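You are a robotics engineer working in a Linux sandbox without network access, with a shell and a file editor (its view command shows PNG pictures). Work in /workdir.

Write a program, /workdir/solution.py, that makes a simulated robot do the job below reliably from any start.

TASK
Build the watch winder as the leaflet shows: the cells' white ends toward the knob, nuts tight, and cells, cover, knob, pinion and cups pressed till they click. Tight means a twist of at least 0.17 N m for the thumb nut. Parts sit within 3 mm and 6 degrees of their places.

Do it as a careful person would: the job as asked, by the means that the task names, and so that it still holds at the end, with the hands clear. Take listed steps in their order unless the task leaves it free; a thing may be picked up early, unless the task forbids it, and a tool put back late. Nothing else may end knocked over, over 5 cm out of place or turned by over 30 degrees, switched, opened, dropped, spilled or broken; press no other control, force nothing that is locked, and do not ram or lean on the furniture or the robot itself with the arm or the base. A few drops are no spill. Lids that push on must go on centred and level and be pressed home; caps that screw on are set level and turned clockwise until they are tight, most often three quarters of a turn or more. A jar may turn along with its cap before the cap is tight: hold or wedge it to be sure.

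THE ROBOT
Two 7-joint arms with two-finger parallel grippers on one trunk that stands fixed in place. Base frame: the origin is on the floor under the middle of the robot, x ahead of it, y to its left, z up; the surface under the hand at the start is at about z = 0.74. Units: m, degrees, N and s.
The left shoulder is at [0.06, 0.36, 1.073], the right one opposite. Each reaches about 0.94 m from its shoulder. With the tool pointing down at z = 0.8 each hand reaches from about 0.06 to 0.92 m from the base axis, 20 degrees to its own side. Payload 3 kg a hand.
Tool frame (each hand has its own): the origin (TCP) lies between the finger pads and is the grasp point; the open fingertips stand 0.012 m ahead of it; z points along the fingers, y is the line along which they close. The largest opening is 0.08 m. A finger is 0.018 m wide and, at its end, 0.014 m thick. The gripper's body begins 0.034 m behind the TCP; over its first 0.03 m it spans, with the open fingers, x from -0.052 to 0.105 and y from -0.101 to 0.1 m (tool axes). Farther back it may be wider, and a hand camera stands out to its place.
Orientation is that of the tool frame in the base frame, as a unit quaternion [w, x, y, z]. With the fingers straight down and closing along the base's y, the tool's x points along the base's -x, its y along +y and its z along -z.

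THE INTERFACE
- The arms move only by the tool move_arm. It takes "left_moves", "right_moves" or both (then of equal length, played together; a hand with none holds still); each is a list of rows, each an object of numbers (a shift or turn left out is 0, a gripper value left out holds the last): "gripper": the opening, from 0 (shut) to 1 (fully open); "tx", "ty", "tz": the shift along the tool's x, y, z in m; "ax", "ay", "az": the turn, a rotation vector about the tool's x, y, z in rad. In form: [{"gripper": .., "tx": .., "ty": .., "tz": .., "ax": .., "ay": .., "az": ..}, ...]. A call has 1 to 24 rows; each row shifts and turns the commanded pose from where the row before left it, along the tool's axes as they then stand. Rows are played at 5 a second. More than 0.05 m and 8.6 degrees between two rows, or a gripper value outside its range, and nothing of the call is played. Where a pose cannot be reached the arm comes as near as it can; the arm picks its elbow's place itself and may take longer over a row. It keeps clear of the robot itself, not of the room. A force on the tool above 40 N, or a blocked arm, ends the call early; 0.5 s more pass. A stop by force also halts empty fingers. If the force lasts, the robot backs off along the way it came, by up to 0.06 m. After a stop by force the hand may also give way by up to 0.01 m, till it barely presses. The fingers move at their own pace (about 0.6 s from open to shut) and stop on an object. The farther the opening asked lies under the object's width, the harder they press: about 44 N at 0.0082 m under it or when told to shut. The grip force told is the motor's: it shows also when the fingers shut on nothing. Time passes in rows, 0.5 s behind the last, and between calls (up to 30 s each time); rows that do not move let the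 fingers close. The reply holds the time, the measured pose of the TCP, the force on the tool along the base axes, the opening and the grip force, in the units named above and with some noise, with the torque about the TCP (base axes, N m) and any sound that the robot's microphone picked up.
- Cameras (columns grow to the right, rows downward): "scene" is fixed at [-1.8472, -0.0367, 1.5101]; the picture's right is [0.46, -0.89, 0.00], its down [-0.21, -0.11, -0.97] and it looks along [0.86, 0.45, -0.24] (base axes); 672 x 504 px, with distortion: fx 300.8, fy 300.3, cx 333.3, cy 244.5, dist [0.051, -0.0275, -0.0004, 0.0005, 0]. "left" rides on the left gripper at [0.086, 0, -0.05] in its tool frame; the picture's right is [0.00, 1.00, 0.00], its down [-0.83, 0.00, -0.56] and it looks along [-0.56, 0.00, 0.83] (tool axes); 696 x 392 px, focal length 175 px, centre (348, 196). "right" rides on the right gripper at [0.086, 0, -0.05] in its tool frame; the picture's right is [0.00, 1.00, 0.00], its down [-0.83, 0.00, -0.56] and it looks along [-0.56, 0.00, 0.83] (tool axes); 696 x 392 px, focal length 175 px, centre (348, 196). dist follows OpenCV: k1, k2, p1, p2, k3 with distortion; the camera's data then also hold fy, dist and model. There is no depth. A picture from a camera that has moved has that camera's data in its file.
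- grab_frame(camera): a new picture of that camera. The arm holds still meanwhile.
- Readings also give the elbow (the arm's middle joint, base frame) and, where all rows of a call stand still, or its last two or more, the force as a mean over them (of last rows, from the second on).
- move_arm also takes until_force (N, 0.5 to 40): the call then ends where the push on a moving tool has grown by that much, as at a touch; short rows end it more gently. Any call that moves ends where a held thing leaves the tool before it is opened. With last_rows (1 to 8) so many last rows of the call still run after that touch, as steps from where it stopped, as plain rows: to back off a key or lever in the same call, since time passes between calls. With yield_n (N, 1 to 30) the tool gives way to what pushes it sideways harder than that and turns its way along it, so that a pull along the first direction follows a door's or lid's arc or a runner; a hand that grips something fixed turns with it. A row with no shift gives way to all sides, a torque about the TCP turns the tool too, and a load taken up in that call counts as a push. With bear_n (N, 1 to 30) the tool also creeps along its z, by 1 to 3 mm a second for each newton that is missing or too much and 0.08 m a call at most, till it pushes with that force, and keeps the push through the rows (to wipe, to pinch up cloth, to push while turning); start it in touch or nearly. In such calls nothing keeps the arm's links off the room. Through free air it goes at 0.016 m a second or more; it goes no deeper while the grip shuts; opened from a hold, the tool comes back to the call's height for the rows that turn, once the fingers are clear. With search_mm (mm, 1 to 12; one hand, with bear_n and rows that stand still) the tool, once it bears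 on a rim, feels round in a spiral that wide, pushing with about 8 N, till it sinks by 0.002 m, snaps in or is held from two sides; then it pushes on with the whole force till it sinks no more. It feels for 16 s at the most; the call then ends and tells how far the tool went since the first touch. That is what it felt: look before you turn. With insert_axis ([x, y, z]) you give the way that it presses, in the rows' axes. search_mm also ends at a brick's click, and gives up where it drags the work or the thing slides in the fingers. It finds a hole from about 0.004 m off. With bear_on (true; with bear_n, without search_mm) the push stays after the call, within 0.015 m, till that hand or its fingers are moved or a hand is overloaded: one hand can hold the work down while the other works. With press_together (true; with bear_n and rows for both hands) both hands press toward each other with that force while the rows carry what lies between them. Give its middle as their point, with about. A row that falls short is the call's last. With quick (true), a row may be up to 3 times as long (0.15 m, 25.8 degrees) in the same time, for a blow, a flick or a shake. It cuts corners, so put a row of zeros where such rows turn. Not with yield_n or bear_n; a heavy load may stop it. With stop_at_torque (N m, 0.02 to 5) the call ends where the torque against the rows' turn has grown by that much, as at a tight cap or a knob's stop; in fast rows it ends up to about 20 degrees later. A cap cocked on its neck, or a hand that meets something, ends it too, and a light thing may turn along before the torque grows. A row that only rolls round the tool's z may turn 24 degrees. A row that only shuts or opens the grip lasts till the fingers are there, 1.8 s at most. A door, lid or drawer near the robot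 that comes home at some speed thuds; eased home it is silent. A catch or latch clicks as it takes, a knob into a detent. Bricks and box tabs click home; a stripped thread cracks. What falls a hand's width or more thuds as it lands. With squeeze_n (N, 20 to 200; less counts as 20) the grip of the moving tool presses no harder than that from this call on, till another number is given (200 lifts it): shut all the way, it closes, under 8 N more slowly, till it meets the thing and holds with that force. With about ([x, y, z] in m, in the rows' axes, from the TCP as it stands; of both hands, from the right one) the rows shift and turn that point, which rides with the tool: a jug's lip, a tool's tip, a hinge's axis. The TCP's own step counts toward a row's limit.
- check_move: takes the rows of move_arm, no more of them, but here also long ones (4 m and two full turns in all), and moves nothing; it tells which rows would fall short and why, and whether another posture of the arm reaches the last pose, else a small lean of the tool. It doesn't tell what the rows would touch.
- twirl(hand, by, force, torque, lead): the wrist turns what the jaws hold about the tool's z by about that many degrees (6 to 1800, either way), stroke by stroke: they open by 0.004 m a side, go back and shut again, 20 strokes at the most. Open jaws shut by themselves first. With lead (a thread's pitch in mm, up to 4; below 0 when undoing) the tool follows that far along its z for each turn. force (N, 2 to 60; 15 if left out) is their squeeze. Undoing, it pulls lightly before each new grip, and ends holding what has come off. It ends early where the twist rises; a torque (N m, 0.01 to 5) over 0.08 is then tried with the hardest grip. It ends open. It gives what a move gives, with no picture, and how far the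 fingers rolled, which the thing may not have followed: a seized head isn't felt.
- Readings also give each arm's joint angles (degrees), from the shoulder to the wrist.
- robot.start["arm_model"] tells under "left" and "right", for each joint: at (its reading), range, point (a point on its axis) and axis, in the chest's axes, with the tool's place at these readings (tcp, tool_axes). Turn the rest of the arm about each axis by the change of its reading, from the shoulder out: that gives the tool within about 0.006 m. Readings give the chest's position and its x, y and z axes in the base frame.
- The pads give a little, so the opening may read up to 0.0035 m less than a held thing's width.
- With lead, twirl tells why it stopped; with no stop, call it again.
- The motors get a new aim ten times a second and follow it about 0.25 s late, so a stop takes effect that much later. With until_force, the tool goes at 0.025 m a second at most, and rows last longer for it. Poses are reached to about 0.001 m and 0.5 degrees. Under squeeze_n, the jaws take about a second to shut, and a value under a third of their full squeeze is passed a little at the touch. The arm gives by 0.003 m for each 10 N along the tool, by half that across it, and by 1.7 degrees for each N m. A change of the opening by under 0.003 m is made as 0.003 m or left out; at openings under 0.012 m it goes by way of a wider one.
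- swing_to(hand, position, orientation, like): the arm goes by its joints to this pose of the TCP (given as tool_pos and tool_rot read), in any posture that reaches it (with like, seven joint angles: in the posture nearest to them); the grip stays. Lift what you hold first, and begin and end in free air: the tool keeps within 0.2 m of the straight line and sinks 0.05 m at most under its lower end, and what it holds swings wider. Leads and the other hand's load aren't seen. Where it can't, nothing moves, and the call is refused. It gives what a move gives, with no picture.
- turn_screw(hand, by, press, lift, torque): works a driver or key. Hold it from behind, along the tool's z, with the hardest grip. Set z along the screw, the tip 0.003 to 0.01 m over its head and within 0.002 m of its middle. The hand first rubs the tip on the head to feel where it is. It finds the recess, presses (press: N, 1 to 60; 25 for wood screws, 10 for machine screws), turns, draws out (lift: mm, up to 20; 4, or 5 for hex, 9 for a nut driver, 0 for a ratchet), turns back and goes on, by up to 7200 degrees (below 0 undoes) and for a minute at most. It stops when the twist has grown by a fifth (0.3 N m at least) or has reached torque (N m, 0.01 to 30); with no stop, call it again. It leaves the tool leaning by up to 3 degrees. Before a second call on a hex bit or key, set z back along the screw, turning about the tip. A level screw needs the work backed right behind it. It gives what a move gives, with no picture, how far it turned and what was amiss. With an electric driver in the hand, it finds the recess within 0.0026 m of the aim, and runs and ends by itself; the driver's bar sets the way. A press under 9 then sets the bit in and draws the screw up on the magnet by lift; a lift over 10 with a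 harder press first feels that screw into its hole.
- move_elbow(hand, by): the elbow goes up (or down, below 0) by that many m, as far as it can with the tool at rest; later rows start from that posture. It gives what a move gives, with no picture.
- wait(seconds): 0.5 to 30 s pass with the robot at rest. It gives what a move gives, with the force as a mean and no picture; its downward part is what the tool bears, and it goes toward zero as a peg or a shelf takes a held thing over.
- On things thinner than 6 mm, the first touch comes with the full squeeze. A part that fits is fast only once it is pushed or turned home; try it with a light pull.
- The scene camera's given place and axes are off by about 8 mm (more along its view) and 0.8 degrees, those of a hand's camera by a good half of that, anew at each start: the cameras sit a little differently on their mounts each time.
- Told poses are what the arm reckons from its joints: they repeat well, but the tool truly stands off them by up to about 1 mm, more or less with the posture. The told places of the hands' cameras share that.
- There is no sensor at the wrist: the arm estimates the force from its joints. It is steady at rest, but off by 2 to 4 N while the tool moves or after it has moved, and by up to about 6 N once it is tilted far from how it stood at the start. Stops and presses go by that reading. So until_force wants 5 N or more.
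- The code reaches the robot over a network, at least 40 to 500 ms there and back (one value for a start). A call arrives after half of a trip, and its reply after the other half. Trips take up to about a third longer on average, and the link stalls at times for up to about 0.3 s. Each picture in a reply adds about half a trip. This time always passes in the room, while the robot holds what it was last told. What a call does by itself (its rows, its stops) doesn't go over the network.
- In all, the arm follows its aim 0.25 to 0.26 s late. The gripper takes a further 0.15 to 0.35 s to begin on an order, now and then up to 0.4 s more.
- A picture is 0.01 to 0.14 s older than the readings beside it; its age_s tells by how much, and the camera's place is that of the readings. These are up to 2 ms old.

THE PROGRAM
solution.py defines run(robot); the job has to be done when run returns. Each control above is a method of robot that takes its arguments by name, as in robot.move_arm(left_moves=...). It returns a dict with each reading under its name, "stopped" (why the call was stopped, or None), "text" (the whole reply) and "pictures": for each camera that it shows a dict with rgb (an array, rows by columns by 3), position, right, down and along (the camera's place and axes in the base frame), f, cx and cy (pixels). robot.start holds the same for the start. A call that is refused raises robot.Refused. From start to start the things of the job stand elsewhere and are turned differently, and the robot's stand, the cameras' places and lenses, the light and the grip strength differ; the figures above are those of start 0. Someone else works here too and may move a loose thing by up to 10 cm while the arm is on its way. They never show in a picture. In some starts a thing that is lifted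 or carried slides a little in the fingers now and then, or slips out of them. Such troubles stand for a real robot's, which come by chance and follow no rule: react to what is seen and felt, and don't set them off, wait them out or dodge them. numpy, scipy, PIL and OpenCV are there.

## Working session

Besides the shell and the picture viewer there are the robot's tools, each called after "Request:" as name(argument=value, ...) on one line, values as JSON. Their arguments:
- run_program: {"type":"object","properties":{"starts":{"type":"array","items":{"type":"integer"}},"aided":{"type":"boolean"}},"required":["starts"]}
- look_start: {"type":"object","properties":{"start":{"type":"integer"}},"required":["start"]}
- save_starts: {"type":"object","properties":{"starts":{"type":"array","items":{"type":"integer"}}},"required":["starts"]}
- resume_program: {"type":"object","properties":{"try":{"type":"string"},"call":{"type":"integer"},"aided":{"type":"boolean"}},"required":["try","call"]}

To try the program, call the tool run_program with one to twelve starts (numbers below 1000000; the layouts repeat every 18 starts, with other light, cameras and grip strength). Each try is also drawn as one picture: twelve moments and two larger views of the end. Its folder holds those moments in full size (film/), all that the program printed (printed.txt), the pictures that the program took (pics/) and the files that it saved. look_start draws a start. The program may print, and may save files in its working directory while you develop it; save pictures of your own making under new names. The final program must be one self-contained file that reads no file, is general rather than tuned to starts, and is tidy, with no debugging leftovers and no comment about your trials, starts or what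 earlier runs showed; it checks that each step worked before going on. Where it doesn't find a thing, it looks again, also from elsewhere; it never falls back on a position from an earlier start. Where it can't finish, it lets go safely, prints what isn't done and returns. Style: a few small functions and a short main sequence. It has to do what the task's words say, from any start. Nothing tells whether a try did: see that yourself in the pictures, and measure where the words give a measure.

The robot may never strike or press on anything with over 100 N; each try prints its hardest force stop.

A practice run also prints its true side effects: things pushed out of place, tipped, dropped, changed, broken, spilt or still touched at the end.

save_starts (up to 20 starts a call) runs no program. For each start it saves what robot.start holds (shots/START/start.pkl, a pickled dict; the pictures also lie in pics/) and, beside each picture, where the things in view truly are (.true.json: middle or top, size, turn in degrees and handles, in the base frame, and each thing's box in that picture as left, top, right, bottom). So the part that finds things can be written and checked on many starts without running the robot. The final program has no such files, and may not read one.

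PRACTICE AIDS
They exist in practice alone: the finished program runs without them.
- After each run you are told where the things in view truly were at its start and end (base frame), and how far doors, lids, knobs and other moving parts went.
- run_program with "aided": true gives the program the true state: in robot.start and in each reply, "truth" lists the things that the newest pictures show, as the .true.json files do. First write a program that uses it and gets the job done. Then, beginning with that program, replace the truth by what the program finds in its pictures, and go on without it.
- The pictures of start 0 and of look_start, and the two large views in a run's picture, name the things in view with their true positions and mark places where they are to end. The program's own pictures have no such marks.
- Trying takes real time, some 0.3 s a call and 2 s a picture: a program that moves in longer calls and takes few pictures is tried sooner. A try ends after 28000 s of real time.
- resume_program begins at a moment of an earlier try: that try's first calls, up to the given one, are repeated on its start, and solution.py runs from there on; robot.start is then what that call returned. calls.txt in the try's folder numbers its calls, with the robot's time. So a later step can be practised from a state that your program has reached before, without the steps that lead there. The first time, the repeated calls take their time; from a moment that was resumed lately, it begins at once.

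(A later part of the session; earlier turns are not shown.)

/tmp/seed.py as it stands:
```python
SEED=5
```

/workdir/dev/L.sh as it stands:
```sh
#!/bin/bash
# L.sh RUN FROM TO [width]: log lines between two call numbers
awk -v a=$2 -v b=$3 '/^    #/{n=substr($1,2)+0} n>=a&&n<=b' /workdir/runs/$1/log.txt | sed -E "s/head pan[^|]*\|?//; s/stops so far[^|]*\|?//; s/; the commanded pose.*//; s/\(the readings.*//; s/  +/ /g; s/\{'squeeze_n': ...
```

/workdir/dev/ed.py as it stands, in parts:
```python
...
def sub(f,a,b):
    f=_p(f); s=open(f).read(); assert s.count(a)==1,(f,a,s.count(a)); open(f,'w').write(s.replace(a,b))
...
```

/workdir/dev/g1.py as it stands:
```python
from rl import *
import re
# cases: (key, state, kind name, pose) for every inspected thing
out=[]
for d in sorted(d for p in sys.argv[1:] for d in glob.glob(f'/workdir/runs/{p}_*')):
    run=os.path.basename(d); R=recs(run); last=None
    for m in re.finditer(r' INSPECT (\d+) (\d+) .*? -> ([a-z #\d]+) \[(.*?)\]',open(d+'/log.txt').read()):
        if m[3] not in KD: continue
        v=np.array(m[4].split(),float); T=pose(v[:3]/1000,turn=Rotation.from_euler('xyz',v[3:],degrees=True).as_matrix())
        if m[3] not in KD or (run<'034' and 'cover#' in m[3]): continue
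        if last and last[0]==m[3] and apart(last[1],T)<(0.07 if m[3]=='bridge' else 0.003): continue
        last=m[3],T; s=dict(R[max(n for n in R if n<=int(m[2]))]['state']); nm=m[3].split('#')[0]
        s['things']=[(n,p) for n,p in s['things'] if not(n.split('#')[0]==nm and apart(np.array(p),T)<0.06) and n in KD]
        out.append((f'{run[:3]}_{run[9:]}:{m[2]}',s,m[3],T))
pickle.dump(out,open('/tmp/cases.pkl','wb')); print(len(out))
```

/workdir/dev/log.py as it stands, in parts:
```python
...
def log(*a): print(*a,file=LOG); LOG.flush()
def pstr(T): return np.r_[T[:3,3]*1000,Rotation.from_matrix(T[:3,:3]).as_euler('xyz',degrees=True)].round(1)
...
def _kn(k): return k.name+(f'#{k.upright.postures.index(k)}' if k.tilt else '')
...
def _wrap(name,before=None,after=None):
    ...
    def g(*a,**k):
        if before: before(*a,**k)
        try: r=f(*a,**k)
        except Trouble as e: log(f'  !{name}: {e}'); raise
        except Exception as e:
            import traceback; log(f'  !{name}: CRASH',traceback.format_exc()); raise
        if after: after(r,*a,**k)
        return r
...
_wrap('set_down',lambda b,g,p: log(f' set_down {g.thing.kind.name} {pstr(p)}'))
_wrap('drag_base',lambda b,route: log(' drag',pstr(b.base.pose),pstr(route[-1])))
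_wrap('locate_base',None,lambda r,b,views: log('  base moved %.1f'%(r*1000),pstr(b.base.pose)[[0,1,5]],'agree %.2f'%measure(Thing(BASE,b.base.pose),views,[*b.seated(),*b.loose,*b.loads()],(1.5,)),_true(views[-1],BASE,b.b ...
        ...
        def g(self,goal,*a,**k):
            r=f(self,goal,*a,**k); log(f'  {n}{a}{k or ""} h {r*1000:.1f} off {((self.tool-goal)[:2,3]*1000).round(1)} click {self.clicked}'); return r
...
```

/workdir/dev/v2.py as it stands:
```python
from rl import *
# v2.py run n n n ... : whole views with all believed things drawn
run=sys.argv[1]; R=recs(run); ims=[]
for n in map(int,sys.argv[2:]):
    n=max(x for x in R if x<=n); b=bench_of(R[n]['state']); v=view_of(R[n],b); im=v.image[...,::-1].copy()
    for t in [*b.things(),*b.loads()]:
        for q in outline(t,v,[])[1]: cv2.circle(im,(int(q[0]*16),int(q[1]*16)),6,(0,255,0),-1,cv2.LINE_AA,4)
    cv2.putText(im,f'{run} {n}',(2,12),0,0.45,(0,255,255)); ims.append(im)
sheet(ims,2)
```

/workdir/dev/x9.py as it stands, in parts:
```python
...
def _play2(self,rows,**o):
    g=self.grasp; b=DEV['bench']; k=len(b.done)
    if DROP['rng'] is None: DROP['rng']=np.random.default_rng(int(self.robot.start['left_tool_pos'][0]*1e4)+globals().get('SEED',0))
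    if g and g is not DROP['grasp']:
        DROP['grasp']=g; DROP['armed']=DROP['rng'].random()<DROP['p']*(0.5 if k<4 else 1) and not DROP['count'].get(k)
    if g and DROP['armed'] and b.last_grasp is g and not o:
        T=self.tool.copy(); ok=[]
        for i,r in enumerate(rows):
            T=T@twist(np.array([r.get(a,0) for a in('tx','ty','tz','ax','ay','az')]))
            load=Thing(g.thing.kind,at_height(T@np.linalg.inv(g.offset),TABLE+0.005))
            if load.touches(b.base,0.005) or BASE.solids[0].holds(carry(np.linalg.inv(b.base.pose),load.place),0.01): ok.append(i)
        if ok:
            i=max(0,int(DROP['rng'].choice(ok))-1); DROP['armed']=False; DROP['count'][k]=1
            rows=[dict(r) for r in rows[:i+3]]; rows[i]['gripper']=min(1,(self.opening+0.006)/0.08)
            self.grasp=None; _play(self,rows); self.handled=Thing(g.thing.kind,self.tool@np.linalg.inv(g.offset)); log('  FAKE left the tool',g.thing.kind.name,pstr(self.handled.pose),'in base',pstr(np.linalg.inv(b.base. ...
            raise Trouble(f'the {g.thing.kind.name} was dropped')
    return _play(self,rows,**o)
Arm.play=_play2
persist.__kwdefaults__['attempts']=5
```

```bash
cd /workdir/dev; python3 - <<'E'
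from ed import *
sub('dev/log.py',"_wrap('drag_base',","_wrap('slide',lambda b,h,st: log(' SLIDE',_kn(h.thing.kind),pstr(st[-1]@h.thing.pose)[:2]))\n_wrap('relocate',lambda b,g,p: log(' RELOCATE',_kn(g.thing.kind),pstr(g.offset).round(),'w %.0f'%(g.width*1000)))\n_wrap('drag_base',")
sub('dev/x9.py',"['attempts']=5","['attempts']=6")
E
printf 'PDROP=0.3\nSEED=1\n' > /tmp/seed.py; cd ..; dev/build.sh /tmp/seed.py dev/log.py dev/x9.py; python3 -m pyflakes solution.py 2>/dev/null | head
```

```text
1802 solution.py
```

Request:
run_program(starts=[124,125,126,127,128,129,130,131,132,133,134,135], aided=true)

```text
start 124: the program ran to its end; ended at 2539 s after 1494 calls; force stops 0; side effects: none; picture: runs/037_start124/film.png
truly, at the start (base frame, m): winder base middle [0.51, -0.115, 0.775], turned 92.0 degrees; motor middle [0.608, 0.137, 0.759], turned -22.0 degrees; small gear middle [0.329, 0.206, 0.747], turned -76.0 degrees; large gear middle [0.631, 0.353, 0.756], turned -141.0 degrees; spacer middle [0.493, 0.48, 0.754], turned 82.0 degrees; small gear middle [0.331, 0.106, 0.747], turned 28.0 degrees; large gear middle [0.625, 0.239, 0.756], turned 171.0 degrees; spacer middle [0.335, 0.278, 0.754], turned 110.0 degrees; brass bridge middle [0.374, -0.053, 0.757], turned -74.0 degrees; gold watch middle [0.586, -0.299, 0.758], turned 24.0 degrees; silver watch middle [0.636, -0.096, 0.758], turned -66.0 degrees; cell middle [0.474, 0.386, 0.747], turned -32.0 degrees; cell middle [0.462, 0.166, 0.747], turned 34.0 degrees; cell cover middle [0.506, 0.286, 0.75], turned -97.0 degrees; red pinion middle [0.406, 0.387, 0.747], turned 59.0 degrees; thumb nut middle [0.334, -0.234, 0.747], turned -1.0 degrees
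truly, at the end (base frame, m): winder base middle [0.508, -0.134, 0.775], turned 81.0 degrees; motor middle [0.488, -0.131, 0.767], turned -99.0 degrees; small gear middle [0.486, -0.148, 0.783], turned -105.0 degrees; large gear middle [0.481, -0.182, 0.792], turned 46.0 degrees; spacer middle [0.504, -0.034, 0.776], turned 9.0 degrees; small gear middle [0.491, -0.113, 0.783], turned 17.0 degrees; large gear middle [0.497, -0.079, 0.792], turned 129.0 degrees; spacer middle [0.474, -0.227, 0.776], turned 58.0 degrees; brass bridge middle [0.488, -0.131, 0.794], turned -99.0 degrees; gold watch middle [0.481, -0.183, 0.83], turned 85.0 degrees; silver watch middle [0.497, -0.079, 0.83], turned 82.0 degrees; cell cover middle [0.546, -0.139, 0.773], turned 81.0 degrees; red pinion middle [0.488, -0.131, 0.782], turned 177.0 degrees; thumb nut middle [0.474, -0.227, 0.803], turned -14.0 degrees; watch cup middle [0.497, -0.079, 0.813], turned 135.0 degrees; thumb nut middle [0.504, -0.034, 0.803], turned 155.0 degrees
Attempt 1: the cover was dropped.
Attempt 1: the motor slipped out of the fingers.
Attempt 1: the pinion was dropped.
Attempt 1: the small gear was dropped.
Attempt 1: the large gear was dropped.
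The watch winder is built.

start 125: the program ran to its end; ended at 3725 s after 1921 calls; force stops 0; side effects: none; picture: runs/037_start125/film.png
truly, at the start (base frame, m): winder base middle [0.787, -0.193, 0.775], turned -80.0 degrees; motor middle [0.924, 0.169, 0.759], turned -122.0 degrees; small gear middle [0.622, -0.095, 0.747], turned -120.0 degrees; large gear middle [0.835, 0.107, 0.756], turned 41.0 degrees; spacer middle [0.669, 0.201, 0.754], turned -39.0 degrees; small gear middle [0.701, 0.107, 0.747], turned 66.0 degrees; large gear middle [0.577, 0.261, 0.756], turned -73.0 degrees; spacer middle [0.619, 0.184, 0.754], turned 25.0 degrees; brass bridge middle [0.53, -0.113, 0.757], turned -90.0 degrees; gold watch middle [0.553, -0.524, 0.758], turned -42.0 degrees; silver watch middle [0.785, -0.545, 0.758], turned -177.0 degrees; cell middle [0.528, 0.206, 0.747], turned 7.0 degrees; cell middle [0.708, -0.003, 0.747], turned -11.0 degrees; cell cover middle [0.744, 0.303, 0.75], turned 46.0 degrees; red pinion middle [0.493, 0.281, 0.747], turned -10.0 degrees; thumb nut middle [0.583, -0.31, 0.747], turned 170.0 degrees
truly, at the end (base frame, m): winder base middle [0.784, -0.194, 0.775], turned -79.0 degrees; motor middle [0.804, -0.191, 0.767], turned -79.0 degrees; large gear middle [0.813, -0.242, 0.792], turned 99.0 degrees; spacer middle [0.785, -0.095, 0.776], turned -49.0 degrees; large gear middle [0.793, -0.139, 0.792], turned -62.0 degrees; brass bridge middle [0.804, -0.191, 0.794], turned -79.0 degrees; gold watch middle [0.793, -0.139, 0.83], turned -79.0 degrees; silver watch middle [0.813, -0.242, 0.83], turned -79.0 degrees; cell cover middle [0.746, -0.202, 0.773], turned 101.0 degrees; watch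 cup middle [0.813, -0.242, 0.813], turned -5.0 degrees; thumb nut middle [0.785, -0.094, 0.803], turned -137.0 degrees; watch cup middle [0.793, -0.139, 0.813], turned 54.0 degrees; speed knob middle [0.763, -0.286, 0.77], turned -93.0 degrees; cooling coil middle [0.58, 0.78, 0.782], turned -90.0 degrees
Attempt 1: the cell was dropped.
Attempt 1: the fingers did not close on the knob.
Attempt 2: the knob was dropped.
Attempt 1: the pinion was dropped.
Attempt 1: the spacer was dropped.
Attempt 2: the spacer met something on its way down.
Attempt 1: the cup was dropped.
Attempt 2: the cup does not click.
Attempt 3: no hand can bring the cup nearer.
Attempt 4: the fingers did not close on the cup.
The watch winder is built.

start 126: the program ran to its end; ended at 2237 s after 1390 calls; force stops 0; side effects: none; picture: runs/037_start126/film.png
truly, at the start (base frame, m): winder base middle [0.734, -0.091, 0.775], turned -3.0 degrees; motor middle [0.567, 0.404, 0.759], turned -148.0 degrees; small gear middle [0.799, 0.18, 0.747], turned 75.0 degrees; large gear middle [0.615, 0.145, 0.756], turned 5.0 degrees; spacer middle [0.665, 0.271, 0.754], turned 48.0 degrees; small gear middle [0.484, 0.216, 0.747], turned 93.0 degrees; large gear middle [0.861, 0.377, 0.756], turned -44.0 degrees; spacer middle [0.596, 0.209, 0.754], turned -27.0 degrees; brass bridge middle [0.523, -0.037, 0.757], turned -89.0 degrees; gold watch middle [0.724, -0.332, 0.758], turned -140.0 degrees; silver watch middle [0.789, -0.219, 0.758], turned -177.0 degrees; cell middle [0.784, 0.375, 0.747], turned -129.0 degrees; cell middle [0.735, 0.135, 0.747], turned -7.0 degrees; cell cover middle [0.494, 0.376, 0.75], turned 111.0 degrees; red pinion middle [0.725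, 0.202, 0.747], turned -119.0 degrees; thumb nut middle [0.831, -0.282, 0.747], turned -54.0 degrees
truly, at the end (base frame, m): winder base middle [0.684, -0.113, 0.775], turned -3.0 degrees; motor middle [0.685, -0.093, 0.767], turned 177.0 degrees; large gear middle [0.737, -0.096, 0.792], turned -88.0 degrees; spacer middle [0.587, -0.087, 0.776], turned -164.0 degrees; large gear middle [0.633, -0.09, 0.792], turned 31.0 degrees; spacer middle [0.783, -0.098, 0.776], turned -120.0 degrees; brass bridge middle [0.686, -0.093, 0.794], turned 177.0 degrees; gold watch middle [0.634, -0.09, 0.83], turned -4.0 degrees; silver watch middle [0.738, -0.096, 0.83], turned -3.0 degrees; cell cover middle [0.682, -0.151, 0.773], turned -3.0 degrees; thumb nut middle [0.587, -0.087, 0.803], turned -26.0 degrees; watch cup middle [0.633, -0.09, 0.813], turned 24.0 degrees; thumb nut middle [0.783, -0.099, 0.803], turned -94.0 degrees; watch cup middle [0.737, -0.096, 0.813], turned 31.0 degrees; speed knob middle [0.768, -0.156, 0.77], turned -46.0 degrees
Attempt 1: the motor was dropped.
Attempt 1: the spacer was dropped.
Attempt 1: the thumb nut was dropped.
Attempt 1: the cup was dropped.
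The watch winder is built.

start 127: the program ran to its end; ended at 4188 s after 2105 calls; force stops 0; side effects: winder cup0 on the floor; picture: runs/037_start127/film.png
truly, at the start (base frame, m): winder base middle [0.656, -0.024, 0.775], turned -98.0 degrees; motor middle [0.596, 0.284, 0.759], turned -85.0 degrees; small gear middle [0.616, 0.157, 0.747], turned 136.0 degrees; large gear middle [0.81, 0.113, 0.756], turned 15.0 degrees; spacer middle [0.477, 0.098, 0.754], turned 154.0 degrees; small gear middle [0.576, 0.416, 0.747], turned 31.0 degrees; large gear middle [0.512, 0.41, 0.756], turned 129.0 degrees; spacer middle [0.755, 0.121, 0.754], turned -95.0 degrees; brass bridge middle [0.535, -0.03, 0.757], turned -90.0 degrees; gold watch middle [0.807, -0.05, 0.758], turned 118.0 degrees; silver watch middle [0.792, -0.252, 0.758], turned -68.0 degrees; cell middle [0.679, 0.383, 0.747], turned 10.0 degrees; cell middle [0.54, 0.327, 0.747], turned -11.0 degrees; cell cover middle [0.705, 0.221, 0.75], turned -73.0 degrees; red pinion middle [0.649, 0.279, 0.747], turned 163.0 degrees; thumb nut middle [0.831, -0.121, 0.747], turned -52.0 degrees
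truly, at the end (base frame, m): winder base middle [0.656, -0.023, 0.775], turned -98.0 degrees; motor middle [0.676, -0.026, 0.767], turned -98.0 degrees; small gear middle [0.679, -0.008, 0.783], turned -32.0 degrees; large gear middle [0.668, -0.077, 0.792], turned 8.0 degrees; spacer middle [0.662, -0.123, 0.776], turned 146.0 degrees; small gear middle [0.673, -0.044, 0.783], turned -23.0 degrees; large gear middle [0.683, 0.026, 0.792], turned -62.0 degrees; spacer middle [0.69, 0.071, 0.776], turned -168.0 degrees; brass bridge middle [0.676, -0.026, 0.794], turned -98.0 degrees; gold watch middle [0.807, -0.05, 0.758], turned 118.0 degrees; silver watch middle [0.792, -0.252, 0.758], turned -68.0 degrees; cell cover middle [0.619, -0.017, 0.773], turned -98.0 degrees; red pinion middle [0.676, -0.026, 0.782], turned -164.0 degrees; thumb nut middle [0.69, 0.071, 0.803], turned 9.0 degrees; watch cup middle [0.227, -0.288, 0.014], turned -169.0 degrees; thumb nut middle [0.662, -0.123, 0.803], turned -160.0 degrees
Attempt 1: the pinion was dropped.
Attempt 1: the small gear was dropped.
Attempt 1: the small gear was dropped.
Attempt 1: the large gear was dropped.
Attempt 1: the large gear was dropped.
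Attempt 1: the spacer was dropped.
Attempt 1: the thumb nut was dropped.
Attempt 1: the cup was dropped.
Attempt 2: the cup is not where it was.
Attempt 3: the cup is not to be seen.
Attempt 4: the cup is not to be seen.
Attempt 5: the cup is not to be seen.
Attempt 6: the cup is not to be seen.
Stopped: the attempts are used up. Not fitted: cup, gold watch, silver watch.

start 128: the program ran to its end; ended at 2667 s after 1555 calls; force stops 1, the hardest at 40 N; side effects: none; picture: runs/037_start128/film.png
truly, at the start (base frame, m): winder base middle [0.612, -0.042, 0.775], turned -84.0 degrees; motor middle [0.438, 0.026, 0.759], turned -161.0 degrees; small gear middle [0.673, 0.229, 0.747], turned 69.0 degrees; large gear middle [0.758, 0.018, 0.756], turned -153.0 degrees; spacer middle [0.496, 0.406, 0.754], turned 119.0 degrees; small gear middle [0.664, 0.472, 0.747], turned 89.0 degrees; large gear middle [0.448, 0.282, 0.756], turned 53.0 degrees; spacer middle [0.629, 0.338, 0.754], turned -25.0 degrees; brass bridge middle [0.5, -0.075, 0.757], turned -88.0 degrees; gold watch middle [0.664, -0.227, 0.758], turned -22.0 degrees; silver watch middle [0.497, -0.269, 0.758], turned -152.0 degrees; cell middle [0.662, 0.291, 0.747], turned 34.0 degrees; cell middle [0.436, 0.067, 0.747], turned 0.0 degrees; cell cover middle [0.745, 0.234, 0.75], turned 84.0 degrees; red pinion middle [0.584, 0.139, 0.747], turned -163.0 degrees; thumb nut middle [0.593, -0.301, 0.747], turned 145.0 degrees
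truly, at the end (base frame, m): winder base middle [0.612, -0.042, 0.775], turned -85.0 degrees; motor middle [0.632, -0.04, 0.767], turned 95.0 degrees; small gear middle [0.63, -0.023, 0.783], turned 53.0 degrees; large gear middle [0.627, 0.011, 0.792], turned -156.0 degrees; spacer middle [0.623, 0.057, 0.776], turned 12.0 degrees; small gear middle [0.634, -0.058, 0.783], turned 33.0 degrees; large gear middle [0.637, -0.092, 0.792], turned 95.0 degrees; spacer middle [0.641, -0.139, 0.776], turned -65.0 degrees; brass bridge middle [0.632, -0.041, 0.794], turned -85.0 degrees; gold watch middle [0.626, 0.01, 0.83], turned -85.0 degrees; silver watch middle [0.637, -0.093, 0.83], turned -84.0 degrees; cell cover middle [0.574, -0.046, 0.773], turned 95.0 degrees; red pinion middle [0.632, -0.04, 0.782], turned 169.0 degrees; thumb nut middle [0.641, -0.138, 0.803], turned 178.0 degrees; watch cup middle [0.637, -0.092, 0.813], turned 174.0 degrees; thumb nut middle [0.623, 0.057, 0.803], turned 113.0 degrees
Attempt 1: the knob was dropped.
Attempt 1: the motor was dropped.
Attempt 1: the pinion was dropped.
Attempt 1: the small gear was dropped.
Attempt 1: the large gear was dropped.
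Attempt 1: the spacer was dropped.
Attempt 1: the bridge was dropped.
The watch winder is built.

start 129: the program ran to its end; ended at 2498 s after 1294 calls; force stops 0; side effects: none; picture: runs/037_start129/film.png
truly, at the start (base frame, m): winder base middle [0.578, -0.263, 0.775], turned -12.0 degrees; small gear middle [0.552, -0.088, 0.747], turned 140.0 degrees; large gear middle [0.516, 0.031, 0.756], turned -19.0 degrees; spacer middle [0.452, 0.047, 0.754], turned 54.0 degrees; small gear middle [0.465, 0.233, 0.747], turned 145.0 degrees; spacer middle [0.582, 0.187, 0.754], turned -32.0 degrees; brass bridge middle [0.373, -0.181, 0.757], turned -86.0 degrees; gold watch middle [0.521, -0.576, 0.758], turned 38.0 degrees; silver watch middle [0.762, -0.46, 0.758], turned 16.0 degrees; cell middle [0.735, 0.112, 0.747], turned 111.0 degrees; cell middle [0.468, -0.143, 0.747], turned 171.0 degrees; red pinion middle [0.59, 0.12, 0.747], turned -83.0 degrees; thumb nut middle [0.523, -0.37, 0.747], turned 168.0 degrees; watch cup middle [0.629, -0.118, 0.754], turned -120.0 degrees; thumb nut middle [0.548, -0.501, 0.747], turned 131.0 degrees; watch cup middle [0.449, -0.481, 0.754], turned 158.0 degrees
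truly, at the end (base frame, m): winder base middle [0.577, -0.263, 0.775], turned -12.0 degrees; motor middle [0.582, -0.244, 0.767], turned 168.0 degrees; large gear middle [0.531, -0.233, 0.792], turned 142.0 degrees; spacer middle [0.677, -0.264, 0.776], turned -49.0 degrees; large gear middle [0.633, -0.255, 0.792], turned -98.0 degrees; spacer middle [0.486, -0.224, 0.776], turned -134.0 degrees; brass bridge middle [0.582, -0.244, 0.794], turned 168.0 degrees; gold watch middle [0.531, -0.233, 0.83], turned -11.0 degrees; silver watch middle [0.633, -0.255, 0.83], turned -12.0 degrees; cell cover middle [0.57, -0.301, 0.773], turned -12.0 degrees; thumb nut middle [0.486, -0.224, 0.803], turned 95.0 degrees; watch cup middle [0.633, -0.255, 0.813], turned 154.0 degrees; thumb nut middle [0.677, -0.264, 0.803], turned 72.0 degrees; watch cup middle [0.531, -0.233, 0.813], turned 115.0 degrees; speed knob middle [0.654, -0.318, 0.77], turned -125.0 degrees; cooling bucket middle [0.415, 0.845, 0.773], turned -90.0 degrees
Attempt 1: the cell was dropped.
Attempt 1: the cell was dropped.
Attempt 1: the motor was dropped.
Attempt 1: the small gear was dropped.
Attempt 1: the large gear was dropped.
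The watch winder is built.

start 130: the program ran to its end; ended at 1899 s after 855 calls; force stops 0; side effects: none; picture: runs/037_start130/film.png
truly, at the start (base frame, m): winder base middle [0.724, -0.105, 0.775], turned -163.0 degrees; motor middle [0.7, 0.18, 0.759], turned 72.0 degrees; small gear middle [0.693, 0.017, 0.747], turned -67.0 degrees; large gear middle [0.59, 0.374, 0.756], turned -88.0 degrees; spacer middle [0.783, 0.133, 0.754], turned 71.0 degrees; small gear middle [0.724, 0.347, 0.747], turned -160.0 degrees; large gear middle [0.498, 0.249, 0.756], turned 73.0 degrees; spacer middle [0.837, 0.043, 0.754], turned -107.0 degrees; brass bridge middle [0.54, -0.099, 0.757], turned -97.0 degrees; gold watch middle [0.512, -0.421, 0.758], turned 178.0 degrees; silver watch middle [0.786, -0.345, 0.758], turned 159.0 degrees; cell middle [0.656, 0.229, 0.747], turned -157.0 degrees; cell middle [0.485, 0.144, 0.747], turned -116.0 degrees; cell cover middle [0.592, 0.228, 0.75], turned -85.0 degrees; red pinion middle [0.615, 0.125, 0.747], turned 62.0 degrees; thumb nut middle [0.873, -0.295, 0.747], turned -128.0 degrees
truly, at the end (base frame, m): winder base middle [0.698, -0.146, 0.775], turned 177.0 degrees; motor middle [0.752, -0.045, 0.759], turned 70.0 degrees; small gear middle [0.693, 0.017, 0.747], turned -67.0 degrees; large gear middle [0.59, 0.374, 0.756], turned -88.0 degrees; spacer middle [0.783, 0.133, 0.754], turned 71.0 degrees; small gear middle [0.724, 0.347, 0.747], turned -160.0 degrees; large gear middle [0.498, 0.249, 0.756], turned 73.0 degrees; spacer middle [0.837, 0.043, 0.754], turned -107.0 degrees; brass bridge middle [0.54, -0.099, 0.757], turned -97.0 degrees; gold watch middle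 [0.512, -0.421, 0.758], turned 178.0 degrees; silver watch middle [0.786, -0.345, 0.758], turned 159.0 degrees; cell cover middle [0.701, -0.108, 0.773], turned 176.0 degrees; red pinion middle [0.697, -0.144, 0.769], turned -27.0 degrees; thumb nut middle [0.873, -0.295, 0.747], turned -128.0 degrees; watch cup middle [0.591, -0.435, 0.754], turned -93.0 degrees; thumb nut middle [0.732, -0.252, 0.747], turned 178.0 degrees
Attempt 1: the motor was dropped.
Attempt 1: the pinion was dropped.
Attempt 2: the pinion met something on its way down.
Attempt 3: the right hand met something on its way down.
Attempt 4: the right hand met something on its way down.
Attempt 5: the pinion is not where it was.
Attempt 6: the pinion is not where it was.
Stopped: the attempts are used up. Not fitted: pinion, small gear, small gear, large gear, large gear, spacer, spacer, bridge, thumb nut, thumb nut, cup, cup, gold watch, silver watch.

start 131: the program ran to its end; ended at 3834 s after 1845 calls; force stops 0; side effects: none; picture: runs/037_start131/film.png
truly, at the start (base frame, m): winder base middle [0.647, -0.077, 0.775], turned -88.0 degrees; motor middle [0.638, 0.248, 0.759], turned 71.0 degrees; small gear middle [0.776, 0.329, 0.747], turned -106.0 degrees; large gear middle [0.852, 0.325, 0.756], turned 80.0 degrees; spacer middle [0.712, 0.189, 0.754], turned -54.0 degrees; small gear middle [0.694, 0.335, 0.747], turned -126.0 degrees; large gear middle [0.562, 0.42, 0.756], turned -94.0 degrees; spacer middle [0.482, 0.121, 0.754], turned 20.0 degrees; brass bridge middle [0.492, -0.032, 0.757], turned -90.0 degrees; gold watch middle [0.755, -0.515, 0.758], turned -32.0 degrees; silver watch middle [0.785, -0.408, 0.758], turned -35.0 degrees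; cell middle [0.769, 0.075, 0.747], turned -45.0 degrees; cell middle [0.807, -0.149, 0.747], turned 47.0 degrees; cell cover middle [0.532, 0.295, 0.75], turned -112.0 degrees; red pinion middle [0.775, -0.068, 0.747], turned 105.0 degrees; thumb nut middle [0.635, -0.307, 0.747], turned -63.0 degrees
truly, at the end (base frame, m): winder base middle [0.645, -0.077, 0.775], turned -88.0 degrees; motor middle [0.665, -0.076, 0.767], turned 92.0 degrees; large gear middle [0.663, -0.024, 0.792], turned 22.0 degrees; spacer middle [0.661, 0.022, 0.776], turned -89.0 degrees; large gear middle [0.667, -0.128, 0.792], turned -136.0 degrees; spacer middle [0.669, -0.174, 0.776], turned 21.0 degrees; brass bridge middle [0.665, -0.076, 0.794], turned -88.0 degrees; gold watch middle [0.664, -0.024, 0.83], turned -84.0 degrees; silver watch middle [0.667, -0.128, 0.83], turned -87.0 degrees; cell cover middle [0.607, -0.078, 0.773], turned -88.0 degrees; thumb nut middle [0.669, -0.174, 0.803], turned -31.0 degrees; watch cup middle [0.663, -0.024, 0.813], turned -133.0 degrees; thumb nut middle [0.661, 0.022, 0.803], turned -43.0 degrees; watch cup middle [0.667, -0.128, 0.813], turned -124.0 degrees; speed knob middle [0.611, -0.164, 0.77], turned 117.0 degrees
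Attempt 1: the cell slipped out of the fingers.
Attempt 2: the cell was dropped.
Attempt 3: the right hand met something on its way down.
Attempt 1: the small gear was dropped.
Attempt 1: the small gear was dropped.
Attempt 2: the fingers did not close on the small gear.
Attempt 1: the large gear was dropped.
Attempt 1: the bridge was dropped.
Attempt 2: the bridge slipped out of the fingers.
Attempt 1: the gold watch was dropped.
The watch winder is built.

start 132: the program ran to its end; ended at 2366 s after 1410 calls; force stops 0; side effects: none; picture: runs/037_start132/film.png
truly, at the start (base frame, m): winder base middle [0.677, -0.019, 0.775], turned -89.0 degrees; motor middle [0.49, -0.18, 0.759], turned 2.0 degrees; small gear middle [0.822, 0.022, 0.747], turned 164.0 degrees; large gear middle [0.783, -0.041, 0.756], turned -2.0 degrees; spacer middle [0.812, 0.277, 0.754], turned 6.0 degrees; small gear middle [0.498, 0.274, 0.747], turned -96.0 degrees; large gear middle [0.665, 0.284, 0.756], turned 58.0 degrees; spacer middle [0.585, 0.162, 0.754], turned -145.0 degrees; brass bridge middle [0.531, -0.016, 0.757], turned -87.0 degrees; gold watch middle [0.722, -0.247, 0.758], turned 170.0 degrees; silver watch middle [0.83, -0.291, 0.758], turned 132.0 degrees; cell middle [0.651, 0.445, 0.747], turned 35.0 degrees; cell middle [0.529, 0.402, 0.747], turned 51.0 degrees; cell cover middle [0.772, 0.183, 0.75], turned -112.0 degrees; red pinion middle [0.797, 0.089, 0.747], turned -67.0 degrees; thumb nut middle [0.588, -0.385, 0.747], turned -112.0 degrees
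truly, at the end (base frame, m): winder base middle [0.671, -0.018, 0.775], turned -91.0 degrees; motor middle [0.691, -0.019, 0.767], turned 89.0 degrees; large gear middle [0.692, 0.033, 0.792], turned -18.0 degrees; spacer middle [0.693, 0.079, 0.776], turned -84.0 degrees; large gear middle [0.689, -0.071, 0.792], turned 19.0 degrees; spacer middle [0.688, -0.117, 0.776], turned -146.0 degrees; brass bridge middle [0.69, -0.019, 0.794], turned -91.0 degrees; gold watch middle [0.692, 0.033, 0.83], turned -92.0 degrees; silver watch middle [0.689, -0.071, 0.83], turned -91.0 degrees; cell cover middle [0.633, -0.018, 0.773], turned -91.0 degrees; thumb nut middle [0.688, -0.117, 0.803], turned -91.0 degrees; watch cup middle [0.689, -0.071, 0.813], turned -106.0 degrees; watch cup middle [0.692, 0.033, 0.813], turned -60.0 degrees; speed knob middle [0.63, -0.103, 0.77], turned -178.0 degrees
Attempt 1: the motor was dropped.
Attempt 1: the pinion was dropped.
Attempt 1: the large gear is not in its seat.
Attempt 1: the spacer was dropped.
Attempt 1: the thumb nut slipped out of the fingers.
The watch winder is built.

start 133: the program ran to its end; ended at 2346 s after 1129 calls; force stops 0; side effects: none; picture: runs/037_start133/film.png
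truly, at the start (base frame, m): winder base middle [0.784, 0.02, 0.775], turned -17.0 degrees; motor middle [0.726, 0.281, 0.759], turned -29.0 degrees; small gear middle [0.546, 0.116, 0.747], turned -156.0 degrees; large gear middle [0.552, 0.262, 0.756], turned 46.0 degrees; spacer middle [0.68, 0.276, 0.754], turned 95.0 degrees; small gear middle [0.624, 0.253, 0.747], turned 15.0 degrees; large gear middle [0.703, 0.155, 0.756], turned 44.0 degrees; spacer middle [0.728, 0.22, 0.754], turned -11.0 degrees; brass bridge middle [0.614, -0.073, 0.757], turned -89.0 degrees; gold watch middle [0.711, -0.188, 0.758], turned 140.0 degrees; silver watch middle [0.693, -0.324, 0.758], turned -39.0 degrees; cell middle [0.895, 0.394, 0.747], turned 177.0 degrees; cell middle [0.542, 0.049, 0.747], turned 171.0 degrees; cell cover middle [0.598, 0.397, 0.75], turned -81.0 degrees; red pinion middle [0.527, 0.201, 0.747], turned -79.0 degrees; thumb nut middle [0.565, -0.511, 0.747], turned -157.0 degrees
truly, at the end (base frame, m): winder base middle [0.723, -0.021, 0.775], turned -75.0 degrees; motor middle [0.743, -0.015, 0.767], turned -75.0 degrees; large gear middle [0.729, 0.035, 0.792], turned 32.0 degrees; spacer middle [0.717, 0.079, 0.776], turned 81.0 degrees; large gear middle [0.756, -0.066, 0.792], turned 66.0 degrees; spacer middle [0.769, -0.11, 0.776], turned 31.0 degrees; brass bridge middle [0.714, -0.027, 0.776], turned -75.0 degrees; gold watch middle [0.711, -0.188, 0.758], turned 140.0 degrees; silver watch middle [0.693, -0.324, 0.758], turned -39.0 degrees; cell cover middle [0.687, -0.031, 0.773], turned 105.0 degrees; thumb nut middle [0.565, -0.511, 0.747], turned -157.0 degrees; thumb nut middle [0.837, -0.339, 0.747], turned 121.0 degrees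; watch cup middle [0.678, -0.416, 0.754], turned -105.0 degrees; speed knob middle [0.709, -0.114, 0.77], turned 50.0 degrees
Attempt 1: the cover was dropped.
Attempt 1: the spacer was dropped.
Attempt 1: the bridge was dropped.
Attempt 2: no hand can bring the bridge nearer.
Attempt 3: no hand can bring the bridge nearer.
Attempt 4: no hand can bring the bridge nearer.
Attempt 5: no hand can bring the bridge nearer.
Attempt 6: no hand can bring the bridge nearer.
Stopped: the attempts are used up. Not fitted: bridge, thumb nut, thumb nut, cup, cup, gold watch, silver watch.

start 134: the program ran to its end; ended at 3350 s after 1765 calls; force stops 0; side effects: none; picture: runs/037_start134/film.png
truly, at the start (base frame, m): winder base middle [0.567, -0.13, 0.775], turned -95.0 degrees; motor middle [0.396, 0.296, 0.759], turned -134.0 degrees; small gear middle [0.73, 0.408, 0.747], turned 84.0 degrees; large gear middle [0.576, 0.092, 0.756], turned 43.0 degrees; spacer middle [0.527, 0.158, 0.754], turned 14.0 degrees; small gear middle [0.595, 0.277, 0.747], turned -152.0 degrees; large gear middle [0.52, 0.264, 0.756], turned 98.0 degrees; spacer middle [0.519, 0.195, 0.754], turned 131.0 degrees; brass bridge middle [0.444, -0.1, 0.757], turned -95.0 degrees; gold watch middle [0.704, -0.083, 0.758], turned -138.0 degrees; silver watch middle [0.537, -0.323, 0.758], turned -53.0 degrees; cell middle [0.673, 0.103, 0.747], turned 39.0 degrees; cell middle [0.692, 0.04, 0.747], turned 13.0 degrees; cell cover middle [0.455, 0.295, 0.75], turned -90.0 degrees; red pinion middle [0.626, 0.15, 0.747], turned -20.0 degrees; thumb nut middle [0.386, 0.023, 0.747], turned -164.0 degrees
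truly, at the end (base frame, m): winder base middle [0.567, -0.13, 0.775], turned -94.0 degrees; motor middle [0.588, -0.132, 0.767], turned -94.0 degrees; large gear middle [0.583, -0.184, 0.792], turned 38.0 degrees; spacer middle [0.579, -0.229, 0.776], turned 10.0 degrees; large gear middle [0.591, -0.08, 0.792], turned 50.0 degrees; brass bridge middle [0.587, -0.132, 0.794], turned -94.0 degrees; gold watch middle [0.592, -0.079, 0.83], turned -95.0 degrees; silver watch middle [0.582, -0.184, 0.83], turned -95.0 degrees; cell cover middle [0.529, -0.127, 0.773], turned -94.0 degrees; thumb nut middle [0.58, -0.23, 0.803], turned 180.0 degrees; watch cup middle [0.591, -0.08, 0.813], turned 145.0 degrees; watch cup middle [0.583, -0.184, 0.813], turned -136.0 degrees; speed knob middle [0.523, -0.213, 0.77], turned 161.0 degrees; cooling coil middle [0.48, 0.83, 0.782], turned -90.0 degrees
Attempt 1: the small gear was dropped.
Attempt 1: the large gear was dropped.
Attempt 1: the spacer was dropped.
Attempt 1: the bridge was dropped.
Attempt 1: the thumb nut was dropped.
Attempt 1: the cup was dropped.
Attempt 1: the cup was dropped.
Attempt 1: the gold watch was dropped.
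Attempt 1: the silver watch was dropped.
The watch winder is built.

start 135: the program ran to its end; ended at 4160 s after 1746 calls; force stops 1, the hardest at 40 N; side effects: none; picture: runs/037_start135/film.png
truly, at the start (base frame, m): winder base middle [0.625, -0.181, 0.775], turned -102.0 degrees; motor middle [0.525, 0.182, 0.759], turned -46.0 degrees; small gear middle [0.341, 0.071, 0.747], turned -110.0 degrees; large gear middle [0.592, 0.149, 0.756], turned -114.0 degrees; spacer middle [0.564, 0.024, 0.754], turned -140.0 degrees; small gear middle [0.598, -0.028, 0.747], turned -153.0 degrees; large gear middle [0.665, 0.059, 0.756], turned -41.0 degrees; spacer middle [0.583, 0.277, 0.754], turned -2.0 degrees; brass bridge middle [0.362, -0.108, 0.757], turned -91.0 degrees; gold watch middle [0.457, -0.49, 0.758], turned 11.0 degrees; silver watch middle [0.556, -0.461, 0.758], turned -127.0 degrees; cell middle [0.729, 0.209, 0.747], turned -44.0 degrees; cell middle [0.449, 0.093, 0.747], turned 98.0 degrees; cell cover middle [0.391, 0.256, 0.75], turned -132.0 degrees; red pinion middle [0.501, -0.079, 0.747], turned -16.0 degrees; thumb nut middle [0.346, -0.524, 0.747], turned 179.0 degrees
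truly, at the end (base frame, m): winder base middle [0.614, -0.182, 0.775], turned -92.0 degrees; motor middle [0.634, -0.183, 0.767], turned -92.0 degrees; large gear middle [0.635, -0.131, 0.792], turned -116.0 degrees; spacer middle [0.631, -0.28, 0.776], turned -127.0 degrees; large gear middle [0.632, -0.234, 0.792], turned 19.0 degrees; spacer middle [0.637, -0.084, 0.776], turned -77.0 degrees; brass bridge middle [0.634, -0.182, 0.794], turned -92.0 degrees; gold watch middle [0.636, -0.131, 0.83], turned -92.0 degrees; silver watch middle [0.966, -0.728, 0.765], turned 176.0 degrees; cell cover middle [0.576, -0.181, 0.773], turned -92.0 degrees; thumb nut middle [0.637, -0.084, 0.803], turned -129.0 degrees; watch cup middle [0.635, -0.131, 0.813], turned -28.0 degrees; thumb nut middle [0.631, -0.28, 0.803], turned 151.0 degrees; watch cup middle [0.632, -0.234, 0.813], turned -21.0 degrees; speed knob middle [0.573, -0.266, 0.77], turned -81.0 degrees; cooling coil middle [0.43, 0.78, 0.782], turned -90.0 degrees
Attempt 1: the cell is not where it was.
Attempt 1: the spacer was dropped.
Attempt 1: the cup was dropped.
Attempt 1: the gold watch was dropped.
Attempt 1: the silver watch was dropped.
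Attempt 2: the silver watch is not where it was.
Attempt 3: no hand can bring the silver watch nearer.
Attempt 4: the silver watch is not where it was.
Attempt 5: the silver watch is not where it was.
Attempt 6: no hand can bring the silver watch nearer.
Stopped: the attempts are used up. Not fitted: silver watch.
```

```bash
cd /workdir/dev; for s in 127 130 133 135; do echo "== $s"; grep -E "FAKE|INSPECT|^  !fit|LEFT IN|SEATED motor" ../runs/037_start$s/log.txt | sed -E 's/  +/ /g; s/\[ /[/g; s/FAKE left the tool/FAKE/; s/\[[^]]*\] in base//; s/ dyaw -?[0-9]+//' | cut -c1-140 | awk '/!fit/{if($0~/dropped/)next} {print}' | tac | awk -v s=$s '{print} /FAKE/{if(s!=130||++c==2)exit}' | tac | head -9; done; grep -h "SEATED.*watch" ../runs/03[0-7]_*/log.txt | sed -E 's/.*SEATED (\w+).*dyaw (-?[0-9]+).*/\1 \2/' | grep -v SEATED | sort -k1,1 -k2,2n | uniq -c | tr '\n' ';' | tr -s ' '
```

```text
== 127
 FAKE cup  [-19.6 6.5 99.6 -0.1 -0.5 -2.1]
 INSPECT 1635 1691 cup [664.8 -4.1] -> cup#1 [718.2 -62.7 740. 0. 0. -98.4] true [21.4 -47.6 59. ] h 27 tilt 0
 !fit: the cup is not where it was
 INSPECT 1733 1791 cup [664.8 -4.1] -> nothing true [70.7 16.4 -41.2] h 27 tilt 0
 !fit: the cup is not to be seen
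 INSPECT 1832 1893 cup [664.8 -4.1] -> nothing true [350.8 -377.7 -843.5] h 27 tilt 0
 !fit: the cup is not to be seen
 INSPECT 1938 1995 cup [664.8 -4.1] -> nothing true [70.7 16.4 -41.2] h 27 tilt 0
 !fit: the cup is not to be seen
== 130
 FAKE motor  [-0.2 19.1 87. -0.2 0.1 -0.2]
 INSPECT 317 354 motor [703.5 -164.3] -> motor [701.2 -141.1 763.2 -1.4 -1.5 -1.1] true [-0.3 1.1 -1.1] h 38 tilt 0
 INSPECT 375 387 motor [675. -295.] -> motor [676.1 -293.5 740. 0. 0. 149.9] true [-0.1 0.5 0. ] h 38 tilt 0
 SEATED motor click False agree 1.00 [0.2 -0. 1.4 0.1 0.8 -0.4] true [0. -0.1 0. ] h 38 tilt 0
 FAKE pinion  [-1. 18.9 85.7 -0.3 -0. 0.5]
 INSPECT 471 508 pinion [701.1 -165.1] -> pinion#1 [694.9 -144.8 761.8 10.6 0.7 -130.4] no truth
 !fit: the pinion met something on its way down
 INSPECT 534 547 pinion#1 [735. -40.] -> pinion#1 [754.1 -39. 740. 0. 0. -21.9] true [-13.8 -118.7 17. ] h 24 tilt 100
 !fit: the right hand met something on its way down
== 133
 FAKE bridge  [-0. 19.7 86. 0. 0.2 0.3]
 INSPECT 910 922 bridge [742.3 -15.2] -> bridge [715.2 -25.5 774.8 45.5 0.2 -74.6] true [1.2 -10.2 -7.9] h 28 tilt 47
 !fit: no hand can bring the bridge nearer
 INSPECT 958 970 bridge [742.3 -15.2] -> bridge [715.6 -25.5 774.2 -47.5 -0.2 105.3] true [-1. 10.3 -6.8] h 28 tilt 47
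 !fit: no hand can bring the bridge nearer
 INSPECT 1011 1023 bridge [742.3 -15.2] -> bridge [715.4 -25.5 774.2 -46.7 -0. 105.4] true [-1.1 10.1 -7.1] h 28 tilt 47
 !fit: no hand can bring the bridge nearer
 INSPECT 1064 1076 bridge [742.3 -15.2] -> bridge [715.3 -25.6 774.7 45.9 0.2 -74.6] true [1. -10.2 -7.6] h 28 tilt 47
 !fit: no hand can bring the bridge nearer
== 135
 FAKE silver watch  [66.7 16.4 125. -0.1 -0.1 -2.4]
 INSPECT 1336 1375 silver watch [628.4 -248.6] -> silver watch [669.9 -176.8 761.8 28.2 0.2 67.6] no truth
 !fit: the silver watch is not where it was
 INSPECT 1411 1464 silver watch [669. -177.8] -> silver watch#2 [700.9 -147. 740. 0. 0. -84.4] no truth
 !fit: no hand can bring the silver watch nearer
 INSPECT 1498 1549 silver watch [669. -177.8] -> silver watch#1 [700.5 -233.8 740. 0. 0. 21. ] no truth
 !fit: the silver watch is not where it was
 INSPECT 1595 1652 silver watch [669. -177.8] -> silver watch [674.9 -177. 759.1 -28. -0.1 -112.3] no truth
 !fit: the silver watch is not where it was
 1 gold -3; 1 gold -2; 6 gold -1; 10 gold -0; 11 gold 0; 10 gold 1; 2 gold 4; 1 silver -4; 4 silver -1; 12 silver -0; 10 silver 0; 11 silver 1;
```

```bash
cd /workdir/dev; ./L.sh 037_start130 508 534 150 | sed -E 's/ j \[[^]]*\]//' | grep -v "^ #5[01][0-9] [0-9]" | head -24; python3 v2.py 037_start130 515 524
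```

```text
 #508 look right
 INSPECT 471 508 pinion [ 701.1 -165.1] -> pinion#1 [ 694.9 -144.8 761.8 10.6 0.7 -130.4] no truth
FIT 5 pinion call 508 clock 1122 real 1042
 RELOCATE pinion#1 [ -2. 0. 18. 173. 3. 46.] w 20
 approach pinion#1 right [ 694.9 -144.8 761.8 10.6 0.7 -130.4] lean 4 strain [0.22 0. 0.01 0.5 0. ]
 #511 look right
 #514 look right
 there True pinion#1 [ 695.6 -150.1 762.5 10.6 0.8 -131. ] agree 0.67 true [-4.2 -5.4 -4.7] h 24 dyaw 97 tilt 100
 #520 1156.8 r 1 [ 693.6 -147.5 779.6] yaw 94.6 lean 3.6 F [1, 1, 1] w 30.4 g 0.1 
 #521 1158.6 r 1 [ 695.9 -147.3 781.4] yaw 94.7 lean 4.1 F [6, 1, 3] w 18.9 g 34.8 
 #522 1160.1 r 3 [ 693.7 -147.6 799.1] yaw 94.7 lean 4.0 F [0, 0, 0] w 18.9 g 35.3 
 #523 look right
 hold agree 0.27 [-0.5 1.4 -0.8] [1.7 0.6 0.3] no truth
 set_down pinion [630. -10. 740. 0. 0. -90.]
 #524 1162.2 r 2 [ 694. -147.5 845.4] yaw 94.7 lean 4.0 F [0, 0, 0] w 18.9 g 35.4 
 #525 1164.8 r 8 [630.1 -8.5 831.5] yaw 136.0 lean 7.7 F [1, 0, 0] w 18.9 g 35.4 
 #526 look right
 #527 1169.8 r 19{'until_force': 6} [631. -7.9 774.7] yaw 136.4 lean 8.0 F [1, 0, 0] w 18.7 g 35.3 stopped in row 17 (
 !set_down: the pinion met something on its way down
 !relocate: the pinion met something on its way down
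 !fit: the pinion met something on its way down
 #528 1171.5 r 4 [630.8 -7.9 804.3] yaw 136.3 lean 8.0 F [0, -1, 1] w 18.7 g 35.0 
 set_down pinion [735. -40. 740. 0. 0. -60.]
 #529 1172.8 r 1 [630.8 -8.2 829.6] yaw 136.3 lean 8.0 F [1, 1, 2] w 18.7 g 35.2 
```

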